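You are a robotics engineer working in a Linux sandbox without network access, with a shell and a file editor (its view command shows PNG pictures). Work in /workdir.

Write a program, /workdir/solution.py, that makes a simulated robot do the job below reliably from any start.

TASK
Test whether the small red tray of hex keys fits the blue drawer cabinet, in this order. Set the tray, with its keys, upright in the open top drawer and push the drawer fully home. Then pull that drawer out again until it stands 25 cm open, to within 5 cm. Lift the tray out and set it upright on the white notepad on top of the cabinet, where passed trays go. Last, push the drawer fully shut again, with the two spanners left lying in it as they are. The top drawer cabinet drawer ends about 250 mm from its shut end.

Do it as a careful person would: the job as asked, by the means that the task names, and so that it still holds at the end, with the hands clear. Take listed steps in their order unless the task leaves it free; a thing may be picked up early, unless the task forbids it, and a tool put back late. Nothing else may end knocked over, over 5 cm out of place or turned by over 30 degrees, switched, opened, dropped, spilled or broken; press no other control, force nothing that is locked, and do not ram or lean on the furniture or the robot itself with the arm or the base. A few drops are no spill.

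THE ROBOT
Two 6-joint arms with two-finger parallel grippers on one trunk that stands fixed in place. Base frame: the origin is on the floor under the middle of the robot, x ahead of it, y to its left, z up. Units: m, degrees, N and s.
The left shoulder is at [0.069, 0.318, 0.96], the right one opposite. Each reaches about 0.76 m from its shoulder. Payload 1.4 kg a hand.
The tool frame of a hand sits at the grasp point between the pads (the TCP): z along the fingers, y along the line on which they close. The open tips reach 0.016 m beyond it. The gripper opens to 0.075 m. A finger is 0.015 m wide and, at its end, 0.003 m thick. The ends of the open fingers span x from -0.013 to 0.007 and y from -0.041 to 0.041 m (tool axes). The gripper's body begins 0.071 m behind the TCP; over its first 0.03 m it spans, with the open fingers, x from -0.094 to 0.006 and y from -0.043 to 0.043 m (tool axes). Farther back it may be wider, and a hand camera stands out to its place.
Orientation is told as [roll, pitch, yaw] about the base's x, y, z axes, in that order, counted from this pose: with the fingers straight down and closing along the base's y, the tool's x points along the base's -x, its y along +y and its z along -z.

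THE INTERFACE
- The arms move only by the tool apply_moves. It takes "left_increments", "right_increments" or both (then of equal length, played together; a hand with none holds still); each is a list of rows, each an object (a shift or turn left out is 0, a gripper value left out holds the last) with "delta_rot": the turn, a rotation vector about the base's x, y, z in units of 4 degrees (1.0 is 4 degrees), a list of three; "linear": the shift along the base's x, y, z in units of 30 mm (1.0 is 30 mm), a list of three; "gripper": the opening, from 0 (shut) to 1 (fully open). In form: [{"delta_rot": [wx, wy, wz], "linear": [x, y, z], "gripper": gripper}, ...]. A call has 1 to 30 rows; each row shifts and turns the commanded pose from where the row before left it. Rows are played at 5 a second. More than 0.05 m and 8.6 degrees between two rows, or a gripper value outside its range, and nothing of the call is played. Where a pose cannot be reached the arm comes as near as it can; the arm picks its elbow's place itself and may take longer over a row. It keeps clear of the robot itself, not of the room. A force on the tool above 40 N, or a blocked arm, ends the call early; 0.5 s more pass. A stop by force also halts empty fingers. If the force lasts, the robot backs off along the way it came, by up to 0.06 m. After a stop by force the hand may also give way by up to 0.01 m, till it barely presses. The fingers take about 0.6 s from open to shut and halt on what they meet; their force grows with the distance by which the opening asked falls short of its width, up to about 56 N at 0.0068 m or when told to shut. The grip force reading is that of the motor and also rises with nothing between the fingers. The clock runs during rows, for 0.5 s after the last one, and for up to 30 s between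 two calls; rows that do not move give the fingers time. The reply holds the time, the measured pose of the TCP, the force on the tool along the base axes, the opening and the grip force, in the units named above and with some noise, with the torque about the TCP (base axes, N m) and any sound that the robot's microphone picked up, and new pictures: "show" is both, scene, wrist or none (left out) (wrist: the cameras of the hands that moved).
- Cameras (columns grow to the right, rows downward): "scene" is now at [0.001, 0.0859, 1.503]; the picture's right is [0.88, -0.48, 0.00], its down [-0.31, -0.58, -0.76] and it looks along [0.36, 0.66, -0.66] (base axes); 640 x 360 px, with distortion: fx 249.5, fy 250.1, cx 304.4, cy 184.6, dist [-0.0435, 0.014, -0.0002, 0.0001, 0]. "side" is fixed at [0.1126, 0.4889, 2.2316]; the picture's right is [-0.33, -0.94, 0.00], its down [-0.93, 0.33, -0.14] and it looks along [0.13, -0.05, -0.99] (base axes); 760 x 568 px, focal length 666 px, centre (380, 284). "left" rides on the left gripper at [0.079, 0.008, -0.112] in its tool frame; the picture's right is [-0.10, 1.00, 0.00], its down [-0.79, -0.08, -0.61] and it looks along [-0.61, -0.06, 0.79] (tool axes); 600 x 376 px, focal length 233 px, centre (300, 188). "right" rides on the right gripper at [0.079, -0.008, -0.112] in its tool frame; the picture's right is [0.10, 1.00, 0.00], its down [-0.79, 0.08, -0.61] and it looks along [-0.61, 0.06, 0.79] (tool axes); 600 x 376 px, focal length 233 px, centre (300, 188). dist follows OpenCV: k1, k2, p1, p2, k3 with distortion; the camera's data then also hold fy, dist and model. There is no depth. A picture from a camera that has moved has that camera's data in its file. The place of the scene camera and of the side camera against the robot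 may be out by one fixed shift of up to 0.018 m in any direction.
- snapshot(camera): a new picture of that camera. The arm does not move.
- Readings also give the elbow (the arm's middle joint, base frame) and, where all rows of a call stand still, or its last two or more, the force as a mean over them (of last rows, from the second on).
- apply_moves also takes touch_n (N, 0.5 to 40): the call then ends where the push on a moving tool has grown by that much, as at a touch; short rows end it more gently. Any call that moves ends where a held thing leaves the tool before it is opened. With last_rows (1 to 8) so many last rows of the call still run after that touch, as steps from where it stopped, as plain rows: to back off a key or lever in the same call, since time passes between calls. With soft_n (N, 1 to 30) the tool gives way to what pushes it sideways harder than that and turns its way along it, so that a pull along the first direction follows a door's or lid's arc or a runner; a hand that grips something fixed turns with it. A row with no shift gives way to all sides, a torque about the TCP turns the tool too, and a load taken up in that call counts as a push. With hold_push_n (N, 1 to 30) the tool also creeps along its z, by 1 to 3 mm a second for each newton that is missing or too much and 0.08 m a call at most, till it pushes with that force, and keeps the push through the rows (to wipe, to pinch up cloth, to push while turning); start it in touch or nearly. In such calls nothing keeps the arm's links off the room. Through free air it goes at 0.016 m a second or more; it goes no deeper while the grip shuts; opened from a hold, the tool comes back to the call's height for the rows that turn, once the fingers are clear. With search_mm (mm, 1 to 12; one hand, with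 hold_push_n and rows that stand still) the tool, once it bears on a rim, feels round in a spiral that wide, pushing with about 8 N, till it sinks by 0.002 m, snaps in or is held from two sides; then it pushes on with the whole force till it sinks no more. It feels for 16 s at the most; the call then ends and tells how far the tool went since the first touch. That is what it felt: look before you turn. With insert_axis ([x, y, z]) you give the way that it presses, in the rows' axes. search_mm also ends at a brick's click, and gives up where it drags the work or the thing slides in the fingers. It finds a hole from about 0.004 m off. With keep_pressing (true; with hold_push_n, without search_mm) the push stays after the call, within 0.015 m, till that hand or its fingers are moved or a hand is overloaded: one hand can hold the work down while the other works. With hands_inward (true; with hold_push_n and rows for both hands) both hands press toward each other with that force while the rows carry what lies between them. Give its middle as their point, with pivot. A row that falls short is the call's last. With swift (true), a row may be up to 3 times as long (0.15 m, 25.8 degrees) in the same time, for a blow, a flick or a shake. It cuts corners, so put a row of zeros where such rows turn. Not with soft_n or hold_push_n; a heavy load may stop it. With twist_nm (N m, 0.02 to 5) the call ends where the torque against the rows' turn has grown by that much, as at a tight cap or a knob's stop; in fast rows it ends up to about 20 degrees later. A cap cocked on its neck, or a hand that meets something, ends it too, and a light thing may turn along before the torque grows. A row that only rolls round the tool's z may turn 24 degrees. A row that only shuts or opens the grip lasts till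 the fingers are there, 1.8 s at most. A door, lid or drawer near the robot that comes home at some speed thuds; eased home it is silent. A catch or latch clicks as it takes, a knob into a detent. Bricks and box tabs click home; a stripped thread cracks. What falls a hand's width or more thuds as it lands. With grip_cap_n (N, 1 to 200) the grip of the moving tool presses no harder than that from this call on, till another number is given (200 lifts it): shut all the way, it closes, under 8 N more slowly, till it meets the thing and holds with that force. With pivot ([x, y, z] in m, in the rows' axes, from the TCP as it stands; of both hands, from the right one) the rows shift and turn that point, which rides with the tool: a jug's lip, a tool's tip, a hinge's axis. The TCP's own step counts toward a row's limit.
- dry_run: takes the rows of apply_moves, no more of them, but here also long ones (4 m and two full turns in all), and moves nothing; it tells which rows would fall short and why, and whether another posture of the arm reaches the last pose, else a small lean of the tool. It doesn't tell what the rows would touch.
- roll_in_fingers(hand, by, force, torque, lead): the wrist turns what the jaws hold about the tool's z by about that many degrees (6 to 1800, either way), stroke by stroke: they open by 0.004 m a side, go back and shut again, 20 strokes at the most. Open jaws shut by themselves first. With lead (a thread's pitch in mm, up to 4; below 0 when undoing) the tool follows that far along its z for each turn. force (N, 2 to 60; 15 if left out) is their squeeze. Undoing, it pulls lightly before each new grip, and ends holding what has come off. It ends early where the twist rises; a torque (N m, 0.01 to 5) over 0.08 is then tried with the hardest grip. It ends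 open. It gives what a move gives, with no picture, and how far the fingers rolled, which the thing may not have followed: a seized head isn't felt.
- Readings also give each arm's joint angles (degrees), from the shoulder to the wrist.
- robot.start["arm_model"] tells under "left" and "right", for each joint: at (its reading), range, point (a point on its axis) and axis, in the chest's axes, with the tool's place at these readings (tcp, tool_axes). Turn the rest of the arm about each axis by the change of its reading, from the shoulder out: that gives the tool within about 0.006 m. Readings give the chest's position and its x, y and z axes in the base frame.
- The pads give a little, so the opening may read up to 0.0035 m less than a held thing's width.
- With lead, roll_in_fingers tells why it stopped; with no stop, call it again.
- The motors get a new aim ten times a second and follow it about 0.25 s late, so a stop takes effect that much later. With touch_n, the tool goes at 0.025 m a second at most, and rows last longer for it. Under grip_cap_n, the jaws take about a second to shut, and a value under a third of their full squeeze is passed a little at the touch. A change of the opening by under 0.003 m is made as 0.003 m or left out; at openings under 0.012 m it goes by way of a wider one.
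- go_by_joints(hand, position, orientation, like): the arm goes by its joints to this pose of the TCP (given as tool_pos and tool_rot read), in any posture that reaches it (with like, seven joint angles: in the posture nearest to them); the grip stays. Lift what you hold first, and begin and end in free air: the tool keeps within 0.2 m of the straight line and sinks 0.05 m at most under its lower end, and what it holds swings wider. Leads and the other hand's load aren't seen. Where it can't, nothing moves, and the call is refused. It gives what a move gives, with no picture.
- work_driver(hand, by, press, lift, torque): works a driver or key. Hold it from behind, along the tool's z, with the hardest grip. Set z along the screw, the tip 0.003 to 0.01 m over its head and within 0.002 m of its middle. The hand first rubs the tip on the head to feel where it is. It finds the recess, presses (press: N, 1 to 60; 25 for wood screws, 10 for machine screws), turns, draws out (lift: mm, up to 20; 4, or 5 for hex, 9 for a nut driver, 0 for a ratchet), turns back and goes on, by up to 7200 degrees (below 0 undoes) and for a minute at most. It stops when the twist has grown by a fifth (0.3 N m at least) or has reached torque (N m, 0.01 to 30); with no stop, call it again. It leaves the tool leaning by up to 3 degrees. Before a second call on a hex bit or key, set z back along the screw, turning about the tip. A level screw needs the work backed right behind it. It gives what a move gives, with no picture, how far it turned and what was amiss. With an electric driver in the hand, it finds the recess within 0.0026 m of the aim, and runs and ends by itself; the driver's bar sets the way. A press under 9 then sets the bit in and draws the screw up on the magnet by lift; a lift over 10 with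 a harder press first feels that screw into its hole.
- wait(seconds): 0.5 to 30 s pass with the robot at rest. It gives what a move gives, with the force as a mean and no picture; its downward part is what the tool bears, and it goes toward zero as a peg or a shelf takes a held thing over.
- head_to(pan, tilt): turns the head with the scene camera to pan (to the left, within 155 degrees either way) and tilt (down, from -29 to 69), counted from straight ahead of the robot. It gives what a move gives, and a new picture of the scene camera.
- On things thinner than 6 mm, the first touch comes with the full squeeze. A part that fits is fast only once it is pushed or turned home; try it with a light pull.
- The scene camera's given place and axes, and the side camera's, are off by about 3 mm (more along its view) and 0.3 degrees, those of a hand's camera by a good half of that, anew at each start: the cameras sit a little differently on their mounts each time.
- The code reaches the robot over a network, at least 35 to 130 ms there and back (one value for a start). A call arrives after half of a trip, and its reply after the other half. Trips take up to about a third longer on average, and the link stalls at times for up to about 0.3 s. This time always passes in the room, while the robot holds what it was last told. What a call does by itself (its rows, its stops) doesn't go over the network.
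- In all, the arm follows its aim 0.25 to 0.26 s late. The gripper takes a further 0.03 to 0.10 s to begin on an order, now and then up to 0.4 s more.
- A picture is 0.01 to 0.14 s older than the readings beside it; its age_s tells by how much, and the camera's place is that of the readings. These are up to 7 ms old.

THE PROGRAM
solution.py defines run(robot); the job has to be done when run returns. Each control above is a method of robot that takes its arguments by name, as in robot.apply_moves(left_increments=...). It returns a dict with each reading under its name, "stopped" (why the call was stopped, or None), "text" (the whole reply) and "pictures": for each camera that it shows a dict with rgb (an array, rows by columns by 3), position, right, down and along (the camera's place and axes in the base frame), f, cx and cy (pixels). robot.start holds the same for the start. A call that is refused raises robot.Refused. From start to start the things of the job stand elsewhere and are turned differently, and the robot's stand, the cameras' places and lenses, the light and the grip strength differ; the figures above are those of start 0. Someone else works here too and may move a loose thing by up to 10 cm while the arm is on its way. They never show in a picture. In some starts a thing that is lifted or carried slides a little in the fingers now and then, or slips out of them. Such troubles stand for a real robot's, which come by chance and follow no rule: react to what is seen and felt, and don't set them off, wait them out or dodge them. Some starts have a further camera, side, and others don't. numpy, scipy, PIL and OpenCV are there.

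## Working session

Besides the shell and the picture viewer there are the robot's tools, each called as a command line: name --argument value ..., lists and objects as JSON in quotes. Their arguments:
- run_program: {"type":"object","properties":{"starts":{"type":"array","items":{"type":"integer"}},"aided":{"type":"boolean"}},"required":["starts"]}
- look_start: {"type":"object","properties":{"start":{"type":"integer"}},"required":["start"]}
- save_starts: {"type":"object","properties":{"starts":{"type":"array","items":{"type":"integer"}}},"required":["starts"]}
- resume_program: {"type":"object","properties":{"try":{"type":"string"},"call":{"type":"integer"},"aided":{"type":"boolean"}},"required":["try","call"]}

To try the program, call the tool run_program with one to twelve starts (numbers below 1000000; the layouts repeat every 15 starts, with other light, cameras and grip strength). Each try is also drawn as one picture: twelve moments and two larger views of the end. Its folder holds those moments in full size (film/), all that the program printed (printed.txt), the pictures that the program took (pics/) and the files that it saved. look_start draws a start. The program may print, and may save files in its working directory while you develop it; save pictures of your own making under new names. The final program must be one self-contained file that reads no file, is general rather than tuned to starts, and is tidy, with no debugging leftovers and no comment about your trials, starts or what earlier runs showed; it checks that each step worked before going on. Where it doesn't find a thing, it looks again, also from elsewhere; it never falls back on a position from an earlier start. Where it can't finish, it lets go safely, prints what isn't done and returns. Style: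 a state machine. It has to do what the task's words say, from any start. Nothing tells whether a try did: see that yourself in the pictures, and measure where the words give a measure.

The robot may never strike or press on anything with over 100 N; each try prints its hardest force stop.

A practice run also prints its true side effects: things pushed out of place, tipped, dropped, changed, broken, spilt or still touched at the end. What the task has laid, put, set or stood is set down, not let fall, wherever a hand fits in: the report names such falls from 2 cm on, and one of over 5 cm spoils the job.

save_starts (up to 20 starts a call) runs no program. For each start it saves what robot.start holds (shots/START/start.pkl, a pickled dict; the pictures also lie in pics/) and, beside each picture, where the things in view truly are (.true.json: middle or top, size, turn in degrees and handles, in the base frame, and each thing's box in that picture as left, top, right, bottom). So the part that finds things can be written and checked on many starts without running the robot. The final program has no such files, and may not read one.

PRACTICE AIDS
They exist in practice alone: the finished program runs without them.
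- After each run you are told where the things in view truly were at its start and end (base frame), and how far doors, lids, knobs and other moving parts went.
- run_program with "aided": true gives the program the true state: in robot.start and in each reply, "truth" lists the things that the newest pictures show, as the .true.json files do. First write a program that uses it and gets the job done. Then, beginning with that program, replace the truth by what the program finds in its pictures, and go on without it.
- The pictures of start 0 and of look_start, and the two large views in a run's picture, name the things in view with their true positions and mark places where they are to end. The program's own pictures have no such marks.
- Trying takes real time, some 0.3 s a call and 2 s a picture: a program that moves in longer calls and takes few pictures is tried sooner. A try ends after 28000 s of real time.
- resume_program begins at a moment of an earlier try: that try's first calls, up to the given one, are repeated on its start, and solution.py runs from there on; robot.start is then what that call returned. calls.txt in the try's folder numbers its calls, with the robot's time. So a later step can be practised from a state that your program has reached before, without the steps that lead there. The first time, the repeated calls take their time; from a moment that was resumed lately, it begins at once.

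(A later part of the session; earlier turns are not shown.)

```bash
cd /workdir && cat src/d_plan.py; cat dev/debug.py dev/t_plan.py dev/lib.py dev/lg.sh dev/ovs.py
```

```text
# ---------------------------------------------------------------------------------------------------------
# Planning. A grip is the tool's pose in the tray's frame, with the fingers leaning along the tray's x or y.
# ---------------------------------------------------------------------------------------------------------
HALF_TURNS = flat(0, 0, 0, np.array([0, 180]))
GRIP_HEIGHT, PINCH_HEIGHT, PINCH_GAP = 0.004, 0.008, 0.018
CARRY_Z = TOP_Z + PAD[2] + 0.022
HOVER = (0.035, 0.025)
RAIL_BITE, STAND_OFF, PULLED = 0.022, 0.022, TEST_OPENING + 0.008
ON_PAD = 0.012


def width_grips():
    """Grips across the tray's width, and how much each one adds to the reach of upright fingers."""
    back, lean = grid((0.0, 0.022, 0.04), (10, 25, 35, 43, 50))
    return hand_pose(FINGER_CORNER, vector(-back, 0, GRIP_HEIGHT), 0, lean), back + 0.0045 * lean


def wall_grips():
    """Pinches of an end wall."""
    end, lean = grid((-1, 1), (10, 25, 35, 43, 50))
    return hand_pose(FINGER_CORNER, vector(end * (TRAY[0] - TRAY_WALL) / 2, 0, PINCH_HEIGHT), 90, lean)


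def tray_points(margin=0.0):
    x, y = grid(*(np.linspace(-1, 1, count) * (size / 2 + margin) for size, count in zip(TRAY, (13, 7))))
    return vector(x, y, 0)


def resting(tray, pad):
    """The tray as it comes to lie at this place on the cabinet's top, where the notepad may bear it."""
    points = tray_points(-0.003)
    on_pad = (np.abs(apply(invert(pad) @ levelled(tray, TOP_Z), points)[:, :2]) < PAD[:2] / 2).all(1)
    a, b, z = linprog([0, 0, 1], -(points + UP), -PAD[2] * on_pad, bounds=(None, None)).x
    return levelled(tray, TOP_Z + z) @ frame(rotation=turn(1, -np.degrees(a)) @ turn(0, np.degrees(b)))


def raised(tools, tray_z, heights):
    return np.stack([shifted(tools, (z - tray_z) * UP) for z in heights], -3)


def comfort(ease, room):
    """Higher is better; minus infinity where the arm cannot reach or has no room."""
    return np.where((ease > 0.004) & (room > 0.005), np.minimum(ease, 0.02) + 2 * np.minimum(room, 0.016), -np.inf)


def grip_comfort(arm, boxes, trays, grips):
    """For each tray pose and grip, how well the hand can come down to the tray and lift it above the cabinet."""
    tools, z = trays[..., None, :, :] @ grips, trays[..., 2, 3].mean()
    heights = np.linspace(z, CARRY_Z, 2 if z > BEAM_Z else 5)
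    return comfort(*arm.margins(np.concatenate([raised(tools, z, heights), backed(tools, *HOVER)[..., None, :, :]], -3),
                                boxes))


def first_carry(arm, boxes, scores, tray, goals, grips, heights):
    """The best-scored (half turn, goal, grip) whose way across is free too."""
    for index in np.argsort(-scores, axis=None)[:60]:
        half, goal, grip = np.unravel_index(index, scores.shape)
        if not np.isfinite(scores[half, goal, grip]):
            break
        ends = tray @ HALF_TURNS[half], goals[goal]
        way = blend(*(levelled(pose, z) @ grips[grip] for pose, z in zip(ends, heights)), 10)
        if np.isfinite(comfort(*arm.margins(way[None], boxes))[0]):
            return HALF_TURNS[half] @ grips[grip], goals[goal] @ HALF_TURNS[half]
    return None


def plan_stowing(arm, boxes, tray, drawer, opening, clutter):
    """A grip and a bare spot of the drawer from where the tray can later be taken with a long reach."""
    grips, gain = width_grips()
    x, y, yaw = grid(np.arange(-0.24, 0.25, 0.015), np.arange(0.06, opening - 0.04, 0.015), np.arange(0, 360, 10))
    spots = flat(x, y, FLOOR_Z, yaw)
    corners = apply(spots, tray_points(0.018))
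    inside = (np.abs(corners[..., 0]) < INSIDE_HALF) & (corners[..., 1] > FRONT_THICK + 0.01)
    spots = drawer @ spots[(inside & (corners[..., 1] < min(opening, TEST_OPENING))).all(1)]
    spots = spots[np.abs(wrap(yaw_of(spots) - bearing(place_of(spots) - arm.base))) < 50]
    if not len(spots):
        return None
    here = grip_comfort(arm, boxes, tray @ HALF_TURNS, grips)
    if not np.isfinite(here).any():
        return None
    busy = clutter(apply(spots, np.vstack([tray_points(0.015), tray_points()[:35] - [0.06, 0, 0]]))).mean(1)
    spots, busy = spots[busy < busy.min() + 0.03], busy[busy < busy.min() + 0.03]
    there = grip_comfort(arm, boxes, spots, grips)
    worth = (there + gain).max(1) - 2 * busy - 0.04 * length(place_of(spots) - place_of(tray))
    scores = here[:, None] + (there + worth[:, None]) + 0.15 * grips[:, 0, 3]
    return first_carry(arm, boxes, scores, tray, spots, grips, (CARRY_Z, CARRY_Z))


def plan_turning(arm, boxes, tray, cabinet, pad):
    """A pinch and a nearby place on the top where the tray lies better for a grip across its width."""
    x, y, yaw = grid(np.arange(-0.08, 0.081, 0.02), np.arange(-0.08, 0.081, 0.02), np.arange(-75, 76, 15))
    goals = shifted(tray, vector(x, y, 0)) @ flat(0, 0, 0, yaw)
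    corners = apply(invert(cabinet) @ goals, tray_points(0.012))
    free = ((np.abs(corners[..., 0]) < HALF_WIDTH - RIM) & (corners[..., 1] > 0)).all(1)
    free &= (distance_to(pad_boxes(pad), apply(goals, tray_points())) > 0.015).all(1)
    if not free.any():
        return None
    goals, effort = goals[free], (0.1 * np.hypot(x, y) + 0.0001 * np.abs(yaw))[free]
    goals, pinches = np.concatenate([goals, goals @ HALF_TURNS[1]]), wall_grips()
    afterwards = grip_comfort(arm, boxes, goals, width_grips()[0]).reshape(2, len(effort), -1).max((0, 2))
    scores = grip_comfort(arm, boxes, tray @ HALF_TURNS, pinches)[:, None] + grip_comfort(arm, boxes, goals, pinches)
    scores += np.tile(2 * afterwards - effort, 2)[:, None]
    scores[0, len(effort):] = scores[1, :len(effort)] = -np.inf
    return first_carry(arm, boxes, scores, tray, goals, pinches, [tray[2, 3] + 0.003] * 2)


def plan_passing(arm, boxes, tray, pad, grips):
    """A grip and a place as near to the notepad's middle as the arm reaches, with the tray pointing at the middle."""
    yaw, short = grid(bearing(place_of(pad) - arm.base) + np.arange(-40, 41, 5), np.arange(0, 0.12, 0.004))
    goals = flat(pad[0, 3], pad[1, 3], TOP_Z + PAD[2], yaw) @ frame(vector(-short, 0, 0))
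    askew = np.abs(wrap(yaw - yaw_of(pad) - 90, 180))
    there = comfort(*arm.margins(raised(goals[:, None] @ grips, TOP_Z + PAD[2], TOP_Z + PAD[2] + np.array([0, 0.012])), boxes))
    there -= (3 * short + 0.0002 * askew)[:, None]
    here = grip_comfort(arm, boxes, tray @ HALF_TURNS, grips)
    scores = here[:, None] + there + 0.15 * grips[:, 0, 3]
    return first_carry(arm, boxes, scores, tray, goals, grips, (CARRY_Z, TOP_Z + PAD[2] + 0.012))


def plan_nudge(arm, boxes, points, heading):
    """The turn of the shut hand with which its fingertips best follow these points toward a heading."""
    aside, lean, roll = grid((-15, 0, 15), (45, 52, 58, 63), (-90, 90))
    tools = hand_pose(FINGER_END, points, (heading + aside)[:, None], lean[:, None], roll[:, None])
    turning = np.abs(arm.inverse(tools[:, 0])[:, 5] - arm.q[5])
    scores = comfort(*arm.margins(tools, boxes, 0.0)) - 0.0005 * np.abs(aside) - 0.0001 * turning
    return tools[scores.argmax(), 0, :3, :3] if np.isfinite(scores.max()) else None


def plan_parking(arm, boxes, cabinet, eye):
    """The posture in which the arm hides the least of the cabinet's top and drawer from the head."""
    postures = np.array([[swing, *fold, 0, 0] for swing in range(-130, 131, 10) for fold in FOLDS])
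    postures = postures[arm.clearance(postures, boxes) > 0.04]
    x, y = grid(np.linspace(-HALF_WIDTH, HALF_WIDTH, 9), np.linspace(-0.3, DEPTH, 9))
    sights = unit(apply(cabinet, vector(x, y, np.where(y < 0, SIDE_Z, TOP_Z))) - eye)
    centres, radii = arm.balls(postures, FULL_GAP)
    hidden = (length(np.cross((centres - eye)[:, :, None], sights)) < radii[:, None] + 0.03).any(1).mean(1)
    return postures[(hidden + 0.0004 * np.abs(postures[:, 0] - yaw_of(cabinet) - 90) + 0.0001 * postures[:, 1]).argmin()]


def plan_drawer_hand(arm, boxes, cabinet, opening):
    """The pose, in the drawer's frame, of the level hand with its fingertips at the face of the rail."""
    x, aside, roll = grid(np.arange(-0.24, 0.25, 0.03), np.arange(-45, 46, 5), (-90, 90))
    tools = hand_pose(FINGER_END, vector(x, -RAIL_OUT, np.mean(RAIL_Z)), 90 + aside, 90, roll)
    stages = np.stack([shifted(tools, [0, y, 0]) for y in (RAIL_BITE, -STAND_OFF)], 1)
    scores = -0.0008 * np.abs(aside) - 0.03 * np.abs(x)
    for out in np.linspace(0, max(opening, PULLED), 3):
        drawer = cabinet @ frame([0, -out, 0])
        ease, room = arm.margins(drawer @ stages, boxes + drawer_boxes(drawer))
        scores = scores + comfort(ease - 0.004, room - 0.002)
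    if not np.isfinite(scores.max()):
        raise Trouble("the drawer's rail is out of reach")
    return tools[scores.argmax()]




# ---- development wrapper ----
import pickle, traceback, time
_LOG = open('log.txt', 'w')
_D = {'n': 0, 'truth': {}, 'job': None, 'clock': 0, 'pic': None}
def _log(*a):
    print(f"[{_D['clock']:6.1f}]", *a, file=_LOG, flush=True)
def _r(v, k=1, d=1): return np.round(np.asarray(v, float) * k, d).tolist()
class _Proxy:
    def __init__(s, r): s._r = r; s.start = r.start; s.Refused = r.Refused; s._note(r.start); s.calls = 0
    def _note(s, rep):
        _D['clock'] = rep.get('clock', _D['clock'])
        for t in rep.get('truth') or []: _D['truth'][t['name']] = dict(t, at=_D['clock'])
        if rep.get('pictures'): _D['pic'] = list(rep['pictures'].values())[0]
    def __getattr__(s, n):
        f = getattr(s._r, n)
        def g(**k):
            rep = f(**k); s.calls += 1; s._note(rep)
            ex = [l for l in rep['text'].split('\n') if l and not l.startswith(('left_', 'right_', 'chest', 'head', 'clock', 'right joints', 'left joints', 'stops so', 'picture', 'scene', 'left:', 'right:'))]
            if ex and n == 'apply_moves': _log('   TEXT', ex)
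            return rep
        return g
def _cab():
    T = _D['truth']; ins = T.get('top drawer cabinet drawer inside'); dr = T.get('top drawer cabinet drawer')
    if 'C' not in _D and ins and dr: _D['C'] = flat(*dr['handles'][0][:2], 0, ins['yaw']) @ frame([0, dr['now'] + .032, 0])
    return _D.get('C')
def _state():
    b = _D['job'].belief; out = []
    if 'cabinet' not in b.anchors: return ''
    c = invert(b.pose('cabinet')); C = _cab()
    for n, tn in (('tray', 'hex key tray'), ('pad', 'notepad')):
        if n in b.anchors:
            p = c @ b.pose(n); s = f"{n} {_r(place_of(p), 1000)} y{yaw_of(p):.0f} t{tilt_of(p):.1f}"
            t = _D['truth'].get(tn)
            if t and C is not None:
                q = invert(C) @ flat(*t['centre'], t['yaw']); mid = apply(p, [[0, 0, .009 if n == 'tray' else .004]])[0]
                s += f" err{_r(mid - place_of(q), 1000, 0)} {wrap(yaw_of(p) - yaw_of(q), 180):.0f} T{t['tilt']}"
            out.append(s)
    t = _D['truth'].get('top drawer cabinet drawer')
    if 'drawer' in b.anchors: out.append(f"open {_D['job'].opening * 1000:.1f}" + (f" ({t['now'] * 1000:.1f})" if t else ''))
    return ' | '.join(out)
_fit = Belief.fit
def _dfit(s, view, camera, needed, spread):
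    job = _D['job']; wrist = view.size[0] == 600
    snap = dict(pic=_D['pic'], mean=s.mean.copy(), cov=s.cov.copy(), anchors=dict(s.anchors), holding=s.holding, needed=needed, spread=spread, hidden=view.hidden, truth=dict(_D['truth']),
                side=job.arm and job.arm.side, read=job.arm and job.arm.read_pose, mount=job.mount, wrist=wrist, start={k: v for k, v in job.robot.start.items() if k != 'pictures'})
    ok = _fit(s, view, camera, needed, spread); sh = _D.pop('shares', {})
    _D['n'] += 1; n = _D['n']
    pickle.dump(snap, open(f'fit{n:03d}.pkl', 'wb'))
    if wrist or needed[0] == 'tray' or not ok: _log(f"  fit{n:03d}", 'W' if wrist else 'S', list(needed), {k[:3]: round(float(v), 2) for k, v in sorted(sh.items())}, _state(), ('dq %s' % _r(s.arm_error(s.mean))) if wrist else '')
    if wrist or needed[0] == 'tray' or sh.get(needed[0], 0) < .7:
        im = (255 * (_D['pic']['rgb'][..., ::-1] / 255.) ** .7).astype(np.uint8).copy()
        try:
            pose = view.pose; view.pose = camera(s.mean)
            P, parts, col, N = outline(view, s.boxes())
            for p, c in zip(view.project(P), col): cv2.circle(im, tuple(np.round(p).astype(int).tolist()), 0, {'red': (0, 255, 0), 'white': (255, 0, 255), 'blue': (0, 255, 255)}[c], 1)
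            view.pose = pose
        except Exception as e: _log('draw', e)
        if wrist: im = im[::-1, ::-1].copy()
        cv2.putText(im, f"{n} t={_D['clock']:.0f}", (3, 14), 0, .5, (0, 255, 0)); cv2.imwrite(f'ov{n:03d}.png', im)
    return ok
Belief.fit = _dfit
_play = Arm.play
def _dplay(s, aims, **o):
    try: _play(s, aims)
    finally: _dlog(s, aims)
def _dlog(s, aims, o='', r=''):
    j = _D['job']
    c = invert(j.belief.pose('cabinet')) if 'cabinet' in j.belief.anchors else np.eye(4)
    _log(f"    #{s.robot.calls} {s.side[0]} n{len(aims)} tip", _r(apply(c @ s.pose, [FINGER_CORNER])[0], 1000), 'lag', _r(c[:3, :3] @ (place_of(aims[-1]) - place_of(s.read_pose)), 1000), 'F', _r(c[:3, :3] @ s.reply[s.side + '_contact_force']), 'gap', s.gap, 'q', _r(s.q, 1, 0), o or '', r or '')
Arm.play = _dplay
def _wrap(name):
    f = getattr(Job, name)
    def g(s, *a, **k):
        _log('>>', name, _state() if name in ('stow', 'push', 'pull', 'pass_tray', 'nudge', 'let_go') else '')
        try: return f(s, *a, **k)
        except Trouble as e: _log('!! TROUBLE', name, e); raise
    setattr(Job, name, g)
for _n in ('fold', 'look', 'stow', 'push', 'pull', 'pass_tray', 'nudge', 'turn_tray', 'take', 'carry', 'set_down', 'let_go'): _wrap(_n)
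def run(robot):
    job = _D['job'] = Job(_Proxy(robot))
    try: job.run()
    except Exception: _log(traceback.format_exc()); print(traceback.format_exc()[-900:])
    _log('END', _state()); print({k.name: v for k, v in job.tries.items()}, 'cpu %.0f' % time.process_time())
exec(open('/workdir/dev/lib.py').read())
np.set_printoptions(precision=3,suppress=True,linewidth=220)
def gd(g):
    z=g[:3,2];p=apply(g,[FINGER_CORNER])[0];return f'({abs(p[0]):.3f} L{np.degrees(np.arccos(-z[2])):.0f})'
ims=[];maps={}
for s in [0,2,3,4,7,9]:
    f=pickle.load(open(f'runs/008_start{s}/parked.pkl','rb'));b=Belief();b.mean,b.cov,b.anchors=f['mean'],f['cov'],f['anchors']
    v=View(f['pic']);v.pose=b.head_camera(v.pose,b.mean);D=b.pose('drawer')
    cl=clutter_map(v,D,b.boxes('cabinet','drawer'));maps[s]=(cl,D)
    C,tray,pad=world(truth_of(s));c=b.pose('cabinet')
    print(s,'tray',diff(invert(c)@b.pose('tray'),invert(C)@tray,180).round(1),'pad',diff(invert(c)@b.pose('pad'),invert(C)@pad).round(1),'open',-(invert(c)@D)[1,3].round(4))
X,Y=np.meshgrid(np.arange(-.3,.3,.002),np.arange(.26,0,-.002))
for s in [int(a) for a in sys.argv[1:]] or [0,1,2,3,4,5,6,7,8,9,10,11,12,14]:
    st=pickle.load(open(f'shots/{s}/start.pkl','rb'));C,tray,pad=world(truth_of(s));t0=time.time()
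    a=min((Arm(Rb(st),k) for k in('left','right')),key=lambda a:length(a.base-place_of(tray)))
    a.error=np.array([0,.7,0,1.5,0,0])
    D=C@frame([0,-.25,0]);fixed=cabinet_boxes(C)+room_boxes(C)+TRUNK+pad_boxes(pad);boxes=fixed+drawer_boxes(D)+rim_boxes(D)
    loc=lambda T:np.r_[place_of(invert(C)@T)[:2],round(yaw_of(invert(C)@T))]
    cl,D0=maps.get(s,maps[4]);clutter=lambda P:cl(apply(D0@invert(D),P))
    out=f'{s:2d} D{length((place_of(pad)-a.base)[:2]):.3f} '
    p=plan_stowing(a,boxes,tray,D,.25,clutter)
    if p is None:
        p=plan_turning(a,boxes,tray,C,pad)
        if p is None: print(out,'NO TURN');continue
        out+=f'TURN {gd(p[0])} {loc(tray)}->{loc(p[1])} ';tray=p[1]
        p=plan_stowing(a,boxes,tray,D,.25,clutter)
    if p is None: print(out,'NO STOW');continue
    out+=f'stow {gd(p[0])} {loc(p[1])} '
    im=cv2.cvtColor(np.uint8(np.clip(clutter(apply(D,vector(X,Y,0).reshape(-1,3))).reshape(X.shape)*400,0,255)),cv2.COLOR_GRAY2BGR)
    for q in apply(invert(D)@p[1],tray_points()): cv2.circle(im,(int((q[0]+.3)/.002),int((.26-q[1])/.002)),1,(0,0,255))
    cv2.putText(im,str(s),(3,14),0,.5,(0,255,0));ims.append(im)
    p=plan_passing(a,boxes,p[1],pad,width_grips()[0])
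    if p is None: print(out,'NO PASS');continue
    short=length((place_of(p[1])-place_of(pad))[:2]);out+=f'pass {gd(p[0])} short {short:.3f} '
    hd=bearing((p[1]@p[0])[:3,2]);e=turn(2,hd)[:,0]
    R=plan_nudge(a,boxes,np.array([place_of(p[1])-e*.07+[0,0,.003],place_of(pad)-e*.06+[0,0,.019]]),hd)
    out+='nudge '+('NONE' if R is None else gd(frame(rotation=R)))
    print(out,'%.1fs'%(time.time()-t0))
montage(ims,4,'dev/z.png')
import sys,pickle,glob,json,time,os
exec(''.join(open(f).read() for f in sorted(glob.glob('/workdir/src/*.py'))))
np.set_printoptions(precision=1,suppress=True,linewidth=220)
def truth_of(s):
    T={}
    for f in glob.glob(f'/workdir/shots/{s}/pics/*.true.json'):
        for t in json.load(open(f))['things']: T[t['name']]=t
    return T
def world(T):
    if isinstance(T,list): T={t['name']:t for t in T}
    ins=T['top drawer cabinet drawer inside']; dr=T['top drawer cabinet drawer']
    C=flat(*dr['handles'][0][:2],0,ins['yaw'])@frame([0,dr['now']+.032,0])
    tr=T['hex key tray'];pd=T['notepad']
    return C,flat(*tr['centre'][:2],TOP_Z,tr['yaw']),flat(*pd['centre'][:2],TOP_Z,pd['yaw'])
def draw(view,rgb,boxes,gamma=.7,s=1):
    im=(255*(rgb[...,::-1]/255.)**gamma).astype(np.uint8).copy()
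    im[(cv2.morphologyEx(view.hidden,cv2.MORPH_GRADIENT,np.ones((2,2),np.uint8))>0)]=(255,128,0)
    im=cv2.resize(im,None,fx=s,fy=s,interpolation=cv2.INTER_CUBIC)
    P,parts,col,N=outline(view,boxes)
    for p,c in zip(view.project(P),col):
        cv2.circle(im,tuple(np.round((p+.5)*s-.5).astype(int)),0,{'red':(0,255,0),'white':(255,0,255),'blue':(0,255,255)}[c],1)
    return im
def montage(ims,cols,out):
    h=max(i.shape[0] for i in ims);w=max(i.shape[1] for i in ims);M=np.zeros(((len(ims)+cols-1)//cols*h,cols*w,3),np.uint8)
    for k,i in enumerate(ims): M[k//cols*h:k//cols*h+i.shape[0],k%cols*w:k%cols*w+i.shape[1]]=i
    cv2.imwrite(out,M)
class Rb:
    def __init__(s,start): s.start=start
def diff(A,B,per=360):
    D=invert(B)@A; return np.r_[place_of(D)*1000,wrap(yaw_of(D),per)]
#!/bin/sh
# lg.sh RUN [from] [to] [pattern]
grep -v TEXT /workdir/runs/$1*/log.txt | awk -v a=${2:-0} -v b=${3:-99999} '{t=$0; sub(/^\[ */,"",t); t=t+0; if (t>=a && t<=b) print}' | grep -E "${4:-.}" | sed -e 's/\.0\b//g' -e "s/[',]//g" -e 's/stopped in //' -e 's/^\[ */[/' -e 's/   */ /g' | cut -c1-${W:-210}
import sys,glob,cv2,numpy as np
run=glob.glob(f'/workdir/runs/{sys.argv[1]}*')[0];s=float(sys.argv[2]);cols=int(sys.argv[3])
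fs=[f'{run}/ov{int(n):03d}.png' for n in sys.argv[4:]] or sorted(glob.glob(run+'/ov*.png'))
ims=[cv2.resize(cv2.imread(f),None,fx=s,fy=s,interpolation=cv2.INTER_CUBIC if s>1 else cv2.INTER_AREA) for f in fs]
h=max(i.shape[0] for i in ims);w=max(i.shape[1] for i in ims);M=np.zeros(((len(ims)+cols-1)//cols*h,cols*w,3),np.uint8)
for k,i in enumerate(ims): M[k//cols*h:k//cols*h+i.shape[0],k%cols*w:k%cols*w+i.shape[1]]=i
cv2.imwrite('/workdir/dev/z.png',M)
```

```bash
cd /workdir && cat src/e_job.py
```

```text
# ---------------------------------------------------------------------------------------------------------
# The job
# ---------------------------------------------------------------------------------------------------------
class State(enum.Enum):
    FOLD = "fold the arms"
    LOOK = "find the cabinet, the tray and the notepad"
    STOW = "set the tray in the drawer"
    PUSH = "push the drawer home"
    PULL = "pull the drawer out"
    PASS = "set the tray on the notepad"
    NUDGE = "slide the tray to the notepad's middle"
    DONE = "done"


class Job:
    """Every action leads back to LOOK, which checks what was achieved and chooses what comes next."""

    MOST_TRIES = {State.LOOK: 40, State.PUSH: 6, State.PULL: 5}
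    HEAD_SWEEP = [(pan, 38) for pan in (0, 55, -55, 110, -110)]

    def __init__(self, robot):
        self.robot, self.belief = robot, Belief()
        self.arms = [Arm(robot, side) for side in ("left", "right")]
        self.arm = None
        self.mount = self.gaze = self.eye = None
        self.clutter = None
        self.stowed = self.tested = self.reopened = False
        self.tries = dict.fromkeys(State, 0)

    def run(self):
        actions = {State.FOLD: self.fold, State.LOOK: self.look, State.STOW: self.stow, State.PUSH: self.push,
                   State.PULL: self.pull, State.PASS: self.pass_tray, State.NUDGE: self.nudge}
        state = State.FOLD
        while state is not State.DONE:
            self.tries[state] += 1
            if self.tries[state] > self.MOST_TRIES.get(state, 7):
                print(f"Not done: could not {state.value}, so the job ends there.")
                return
            try:
                state = actions[state]() or State.LOOK
            except (Trouble, self.robot.Refused) as trouble:
                print(f"While trying to {state.value}: {trouble}.")
                self.let_go()
                state = State.LOOK
        print("Done: the tray fits the drawer and stands on the notepad, and the drawer is shut.")

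    # What is known

    @property
    def opening(self):
        return -(invert(self.belief.pose("cabinet")) @ self.belief.pose("drawer"))[1, 3]

    def obstacles(self, *names):
        idle = [Box(flat(*arm.base, arm.q[0]), [-0.22, -0.06, -0.1], [0.24, 0.06, 0.4])
                for arm in self.arms if arm is not self.arm]
        return TRUNK + idle + self.belief.boxes("cabinet", *names) + room_boxes(self.belief.pose("cabinet"))

    def round_tray(self):
        """What the hand has to keep clear of while it handles the tray."""
        return self.obstacles("drawer", "pad") + rim_boxes(self.belief.pose("drawer"))

    def off_pad_middle(self):
        return length((place_of(self.belief.pose("tray")) - place_of(self.belief.pose("pad")))[:2])

    def lay_tray(self, pose, spread, turn_spread):
        """Believes the tray to lie at about this place, on whatever bears it there."""
        if pose[2, 3] < BEAM_Z:
            pose, rocking = levelled(pose, FLOOR_Z), 0.3
        elif "pad" in self.belief.anchors and distance_to(self.belief.boxes("pad"), apply(pose, tray_points())).min() < 0.02:
            pose, rocking = resting(pose, self.belief.pose("pad")), 1.5
        else:
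            pose, rocking = levelled(pose, TOP_Z), 0.2
        self.belief.holding = False
        self.belief.put("tray", pose, [spread, spread, 0.001 * rocking, rocking, rocking, turn_spread])

    # Looking

    def hand_view(self):
        """A picture of the hand's camera, and a function that fits the belief to it and tells if parts were found."""
        arm, belief = self.arm, self.belief
        view = View(self.robot.snapshot(camera=arm.side)["pictures"][arm.side])
        tool = view.pose @ invert(self.mount)
        for points in (finger_points(arm.gap, 1), finger_points(arm.gap, -1), PALM_POINTS):
            view.hide(apply(tool, points), 2)
        belief.note_motion()

        def shows(*names):
            spread = 4 + 3 * np.sqrt(np.diag(belief.cov)[belief.slots["offsets"]]).max()
            found = belief.fit(view, lambda x: belief.tool(x) @ self.mount @ belief.deviation("lens", x), names, spread)
            arm.error = belief.arm_error(belief.mean)
            return found

        return view, shows

    def hand_look(self, *names):
        """Corrects the belief, and with it the arm's posture, by the hand's camera, which has to show these parts."""
        if not self.hand_view()[1](*names):
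            raise Trouble(f"the hand's camera does not show the {' and the '.join(names)} as expected")

    def head_view(self, pan_tilt=None):
        """The same for the head's camera."""
        reply = self.robot.head_to(pan=pan_tilt[0], tilt=pan_tilt[1]) if pan_tilt else self.robot.snapshot(camera="scene")
        view = View(reply["pictures"]["scene"])
        given = view.pose
        for arm in self.arms:
            tool, joints, motor = arm.chain(arm.q)
            for link in zip(joints, joints[1:] + [motor]):
                view.hide(np.array(link), 0.045 * view.focal[0] / length(link[1] - place_of(given)))
            hand = [PALM_POINTS, HAND_BALLS[:, :3], finger_points(arm.gap, 1), finger_points(arm.gap, -1)]
            view.hide(np.vstack([motor, apply(tool, np.vstack(hand))]), 8)
        view.pose = self.belief.head_camera(given, self.belief.mean)
        return view, lambda *names: self.belief.fit(view, lambda x: self.belief.head_camera(given, x), names, 2)

    def find_cabinet(self):
        """Searches with the head, and notes how it is turned to face the cabinet."""
        for pan_tilt in [None] + self.HEAD_SWEEP:
            view, _ = self.head_view(pan_tilt)
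            cabinet = search_cabinet(view)
            if cabinet is None:
                continue
            sight = apply(cabinet, [[0.05, 0, TOP_Z]])[0] - place_of(view.pose)
            self.gaze = np.array([bearing(sight), np.degrees(np.arcsin(-unit(sight)[2]))])
            view, shows = self.head_view(self.gaze.tolist())
            self.eye = place_of(view.pose)
            self.belief.put("cabinet", cabinet, [0.03, 0.03, 0, 0, 0, 3])
            self.belief.put("drawer", frame([0, -search_opening(view, cabinet), 0]), [0, 0.02, 0, 0, 0, 0])
            if shows("cabinet"):
                return
            self.belief.anchors.clear()
        raise Trouble("the cabinet is not in sight")

    def surveys(self):
        """Views of the cabinet: by the head, by the head turned a little, and by the hand from above."""
        arm, cabinet = self.arm, self.belief.pose("cabinet")
        arm.travel(plan_parking(arm, self.obstacles(), cabinet, self.eye), self.obstacles("drawer", "pad", "tray"))
        for change in ([0, 0], [12, -8]):
            yield self.head_view((self.gaze + change).tolist())
        for side in (0.1, -0.1):
            heading = bearing(apply(cabinet, [[0, side, 0]])[0] - arm.base)
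            above = hand_pose(FINGER_END, arm.base + turn(2, heading) @ [0.5, 0, 0.18], heading, 25)
            arm.travel(arm.inverse(above), self.obstacles("drawer", "pad", "tray"))
            yield self.hand_view()

    def find_things(self, view, shows):
        """Finds the drawer, the notepad and the tray anew. Gives the names of those that do not show."""
        belief, missing = self.belief, []
        earlier = {name: belief.pose(name) for name in ("pad", "tray") if name in belief.anchors}
        for name in earlier:
            del belief.anchors[name]
        shows("cabinet")
        cabinet = belief.pose("cabinet")
        belief.put("drawer", frame([0, -search_opening(view, cabinet), 0]), [0, 0.01, 0, 0, 0, 0])
        if not shows("drawer"):
            missing.append("drawer")
        searches = {"pad": lambda: search_pad(view, cabinet), "tray": lambda: search_tray(view, cabinet, belief.boxes())}
        for name, search in searches.items():
            for pose in (search(), earlier.get(name)):
                if pose is None:
                    continue
                if name == "pad":
                    belief.put(name, pose, [0.008, 0.008, 0, 0, 0, 5])
                else:
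                    self.lay_tray(pose, 0.008, 5)
                if shows(name):
                    break
                del belief.anchors[name]
            else:
                missing.append(name)
        self.clutter = clutter_map(view, belief.pose("drawer"), belief.boxes("cabinet", "drawer"))
        return missing

    # Moving

    def check_hold(self, width):
        if abs(self.arm.gap - width) > 0.008 or self.arm.gap < 0.0005:
            raise Trouble("the fingers do not hold the tray")

    def take(self, grip, gap, width):
        """Comes down to the tray, looking at each stage, and grips it."""
        arm, belief = self.arm, self.belief
        arm.set_gap(gap)
        arm.travel(arm.inverse(backed(belief.pose("tray") @ grip, *HOVER)), self.obstacles("drawer", "pad", "tray"))
        for back, up in (HOVER, (0.012, 0.016), (0, 0)):
            for _ in range(4):
                arm.settle(backed(belief.pose("tray") @ grip, back, up))
                belief.loosen("tray", [0.002, 0.002, 0, 0, 0, 1])
                self.hand_look("tray")
                miss = place_of(invert(backed(belief.pose("tray") @ grip, back, up)) @ arm.pose)
                if back == HOVER[0] or (abs(miss[1]) < 0.002 and length(miss) < 0.003):
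                    break
        if length(miss) > 0.006:
            raise Trouble("the fingers do not get round the tray")
        held = invert(arm.pose) @ belief.pose("tray")
        arm.set_gap(0.0)
        self.check_hold(width)
        belief.put("tray", held, [0.002, 0.002, 0.002, 1, 2, 2])
        belief.holding = True

    def grip_now(self, grip):
        """The grip as it now is, where the tray has slid in the fingers."""
        self.belief.loosen("tray", [0.003, 0.002, 0.002, 1, 3, 1])
        self.hand_view()[1]("tray")
        seen = invert(self.belief.pose("tray")) @ self.arm.pose
        swivel = bearing(seen[:3, 1]) - bearing(grip[:3, 1])
        return frame(apply(seen, [FINGER_CORNER])[0], turn(2, swivel) @ grip[:3, :3]) @ frame(-FINGER_CORNER)

    def set_down(self, goal, grip):
        """Lowers the tray till it is borne, opens the fingers and takes the hand away."""
        arm = self.arm
        arm.glide(shifted(goal @ grip, -0.004 * UP), speed=0.015)
        tray = self.belief.pose("tray")
        arm.set_gap(FULL_GAP if arm.gap > 0.03 else PINCH_GAP)
        self.lay_tray(tray, 0.005, 3)
        arm.glide(backed(arm.pose, 0.01, 0.02), backed(arm.pose, *HOVER), speed=0.04)

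    def carry(self, grip, goal):
        arm, width = self.arm, self.arm.gap
        arm.glide(levelled(self.belief.pose("tray"), CARRY_Z) @ grip, speed=0.06)
        self.check_hold(width)
        grip = self.grip_now(grip)
        above = shifted(goal, 0.012 * UP)
        arm.glide(levelled(goal, CARRY_Z if goal[2, 3] < BEAM_Z else above[2, 3]) @ grip)
        arm.settle(above @ grip, within=0.003)
        self.check_hold(width)
        self.set_down(goal, self.grip_now(grip))

    def let_go(self):
        """After trouble: opens the fingers and backs away."""
        arm = self.arm
        if arm is None:
            return
        try:
            if self.belief.holding:
                if arm.gap > 0.001:
                    arm.press_on(-0.012 * UP, most=15)
                tray = self.belief.pose("tray")
                self.lay_tray(tray, 0.02, 10)
            if arm.gap > 0.001 and arm.gap_asked == 0:
                arm.set_gap(min(FULL_GAP, arm.gap + 0.02))
            arm.glide(backed(arm.pose, 0.03), speed=0.04)
        except (Trouble, self.robot.Refused) as trouble:
            print(f"While letting go: {trouble}.")

    # The states

    def fold(self):
        """Lifts each hand straight out of whatever it hangs in, then draws it in."""
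        for arm in self.arms:
            lifts = [shifted(arm.pose, height * UP) for height in np.arange(0.02, 0.12, 0.01)]
            arm.glide(max((pose for pose in lifts if arm.ease(pose) > 0.008), key=lambda pose: pose[2, 3], default=arm.pose))
            drawn_in = FOLDED + arm.q * [1, 0, 0, 0, 0, 0]
            aside = FOLDED + [np.sign(arm.base[1]) * 50, 0, 0, 0, 0, 0]
            arm.follow(np.vstack([np.linspace(arm.q, drawn_in, 20), np.linspace(drawn_in, aside, 20)]), speed=0.17)

    def look(self):
        belief = self.belief
        if self.arm is None:
            self.find_cabinet()
            middle = apply(belief.pose("cabinet"), [[0.1, 0.1, TOP_Z]])[0]
            self.arm = belief.arm = min(self.arms, key=lambda arm: length(arm.base - middle))
            self.arm.error = belief.arm_error(belief.mean)
            self.mount = (invert(Arm(self.robot, self.arm.side).read_pose)
                          @ camera_pose(self.robot.start["pictures"][self.arm.side]))
        for view, shows in self.surveys():
            missing = self.find_things(view, shows)
            if self.stowed and self.opening < TEST_OPENING - 0.05 and "tray" in missing:
                missing.remove("tray")
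            if not missing:
                return self.next_state()
        raise Trouble(f"the {' and the '.join(missing)} cannot be seen")

    def next_state(self):
        shut, open_enough = self.opening < 0.004, -0.008 < self.opening - TEST_OPENING < 0.035
        if "tray" in self.belief.anchors:
            self.stowed = self.belief.pose("tray")[2, 3] < BEAM_Z
        if not self.tested:
            if not self.stowed:
                return State.STOW if self.opening > TEST_OPENING - 0.05 else State.PULL
            if not shut:
                return State.PUSH
            self.tested = True
        self.reopened |= open_enough
        if not self.reopened or (self.stowed and not open_enough):
            return State.PULL
        if self.off_pad_middle() > ON_PAD:
            borne = self.belief.pose("tray")[2, 3] > TOP_Z + 0.001
            return State.NUDGE if borne else State.PASS
        return State.DONE if shut else State.PUSH

    def turn_tray(self):
        """Slides the tray round by an end wall, to where the hand can take it by its sides."""
        belief = self.belief
        plan = plan_turning(self.arm, self.round_tray(), *map(belief.pose, ("tray", "cabinet", "pad")))
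        if plan is None:
            raise Trouble("the tray is out of reach")
        grip, goal = plan
        self.take(grip, PINCH_GAP, TRAY_WALL)
        self.arm.glide(*(levelled(pose, goal[2, 3] + 0.003) @ grip for pose in (belief.pose("tray"), goal)), speed=0.03)
        self.set_down(goal, grip)

    def stow(self):
        belief = self.belief
        plan = plan_stowing(self.arm, self.round_tray(), belief.pose("tray"), belief.pose("drawer"),
                            self.opening, self.clutter)
        if plan is None:
            return self.turn_tray()
        self.take(plan[0], FULL_GAP, TRAY[1])
        self.carry(*plan)

    def face_rail(self, gap):
        """Brings the hand before the drawer's rail. Gives its pose at the rail's face and the way into the cabinet."""
        arm, belief = self.arm, self.belief
        at_rail = plan_drawer_hand(arm, self.obstacles(), belief.pose("cabinet"), self.opening)
        before = shifted(at_rail, [0, -STAND_OFF, 0])
        arm.set_gap(gap)
        arm.travel(arm.inverse(belief.pose("drawer") @ before), self.obstacles("drawer", "pad", "tray"))
        self.hand_look()
        arm.settle(belief.pose("drawer") @ before, within=0.002)
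        self.hand_look()
        return belief.pose("drawer") @ at_rail, belief.pose("cabinet")[:3, 1]

    def slid_drawer(self, opening):
        self.belief.put("drawer", frame([0, -opening, 0]), [0, 0.02, 0, 0, 0, 0])
        if self.stowed:
            self.belief.anchors.pop("tray", None)

    def push(self):
        arm = self.arm
        at_rail, inward = self.face_rail(0.0)
        home = shifted(at_rail, self.opening * inward)
        arm.glide(at_rail, speed=0.03)
        self.slid_drawer(0.0)
        arm.glide(home, speed=0.06)
        arm.press_on(0.007 * inward, most=6)
        arm.glide(shifted(home, -1.5 * STAND_OFF * inward), speed=0.05)

    def pull(self):
        arm = self.arm
        at_rail, inward = self.face_rail(FULL_GAP)
        arm.settle(shifted(at_rail, RAIL_BITE * inward), within=0.003)
        arm.set_gap(0.0)
        if abs(arm.gap - np.ptp(RAIL_Z)) > 0.008:
            raise Trouble("the fingers do not hold the rail")
        goal = shifted(arm.pose, (self.opening - PULLED) * inward)
        self.slid_drawer(PULLED)
        arm.glide(goal, speed=0.06)
        arm.settle(goal, within=0.004)
        arm.set_gap(FULL_GAP)
        arm.glide(shifted(arm.pose, -(RAIL_BITE + STAND_OFF) * inward), speed=0.05)

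    def pass_tray(self):
        belief = self.belief
        plan = plan_passing(self.arm, self.round_tray(), belief.pose("tray"), belief.pose("pad"),
                            width_grips()[0])
        if plan is None:
            return self.turn_tray()
        self.take(plan[0], FULL_GAP, TRAY[1])
        self.carry(*plan)

    def nudge(self):
        """Pushes the tray's near end with the shut fingertips, in short strokes that steer it to the middle."""
        arm, belief, axes = self.arm, self.belief, None
        arm.set_gap(0.0)
        for _ in range(8):
            tray = belief.pose("tray")
            tray = tray @ HALF_TURNS[int(dot(tray[:3, 0], place_of(tray) - arm.base) < 0)]
            ahead, aside = place_of(invert(tray) @ belief.pose("pad"))[:2]
            if ahead < 0.005:
                break
            steer = np.clip(aside / max(ahead, 0.02), -0.4, 0.4)
            contact = np.array([-TRAY[0] / 2, -0.04 * steer, 0.012])
            way = unit(np.array([1, steer, 0]))
            start, end, last = apply(tray, contact + np.outer([-0.012, min(ahead, 0.022), ahead], way))
            last[2] = TOP_Z + PAD[2] + contact[2]
            if axes is None:
                axes = plan_nudge(arm, self.obstacles("drawer", "pad"), np.array([start, last]), yaw_of(tray))
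                if axes is None:
                    raise Trouble("the notepad's middle is out of reach")
                above = backed(frame(start, axes) @ frame(-FINGER_END), 0.02, 0.02)
                arm.travel(arm.inverse(above), self.obstacles("drawer", "pad", "tray"))
                self.hand_look("tray", "pad")
                continue
            start, end = frame([start, end], axes) @ frame(-FINGER_END)
            arm.settle(start, within=0.002)
            arm.glide(end, speed=0.02)
            self.lay_tray(shifted(belief.pose("tray"), min(ahead, 0.022) * tray[:3, :3] @ way), 0.006, 5)
            belief.loosen("pad", [0.001, 0.001, 0, 0, 0, 0.5])
            self.hand_look("tray", "pad")
        arm.glide(backed(arm.pose, 0.03, 0.02), speed=0.04)


def run(robot):
    Job(robot).run()
```

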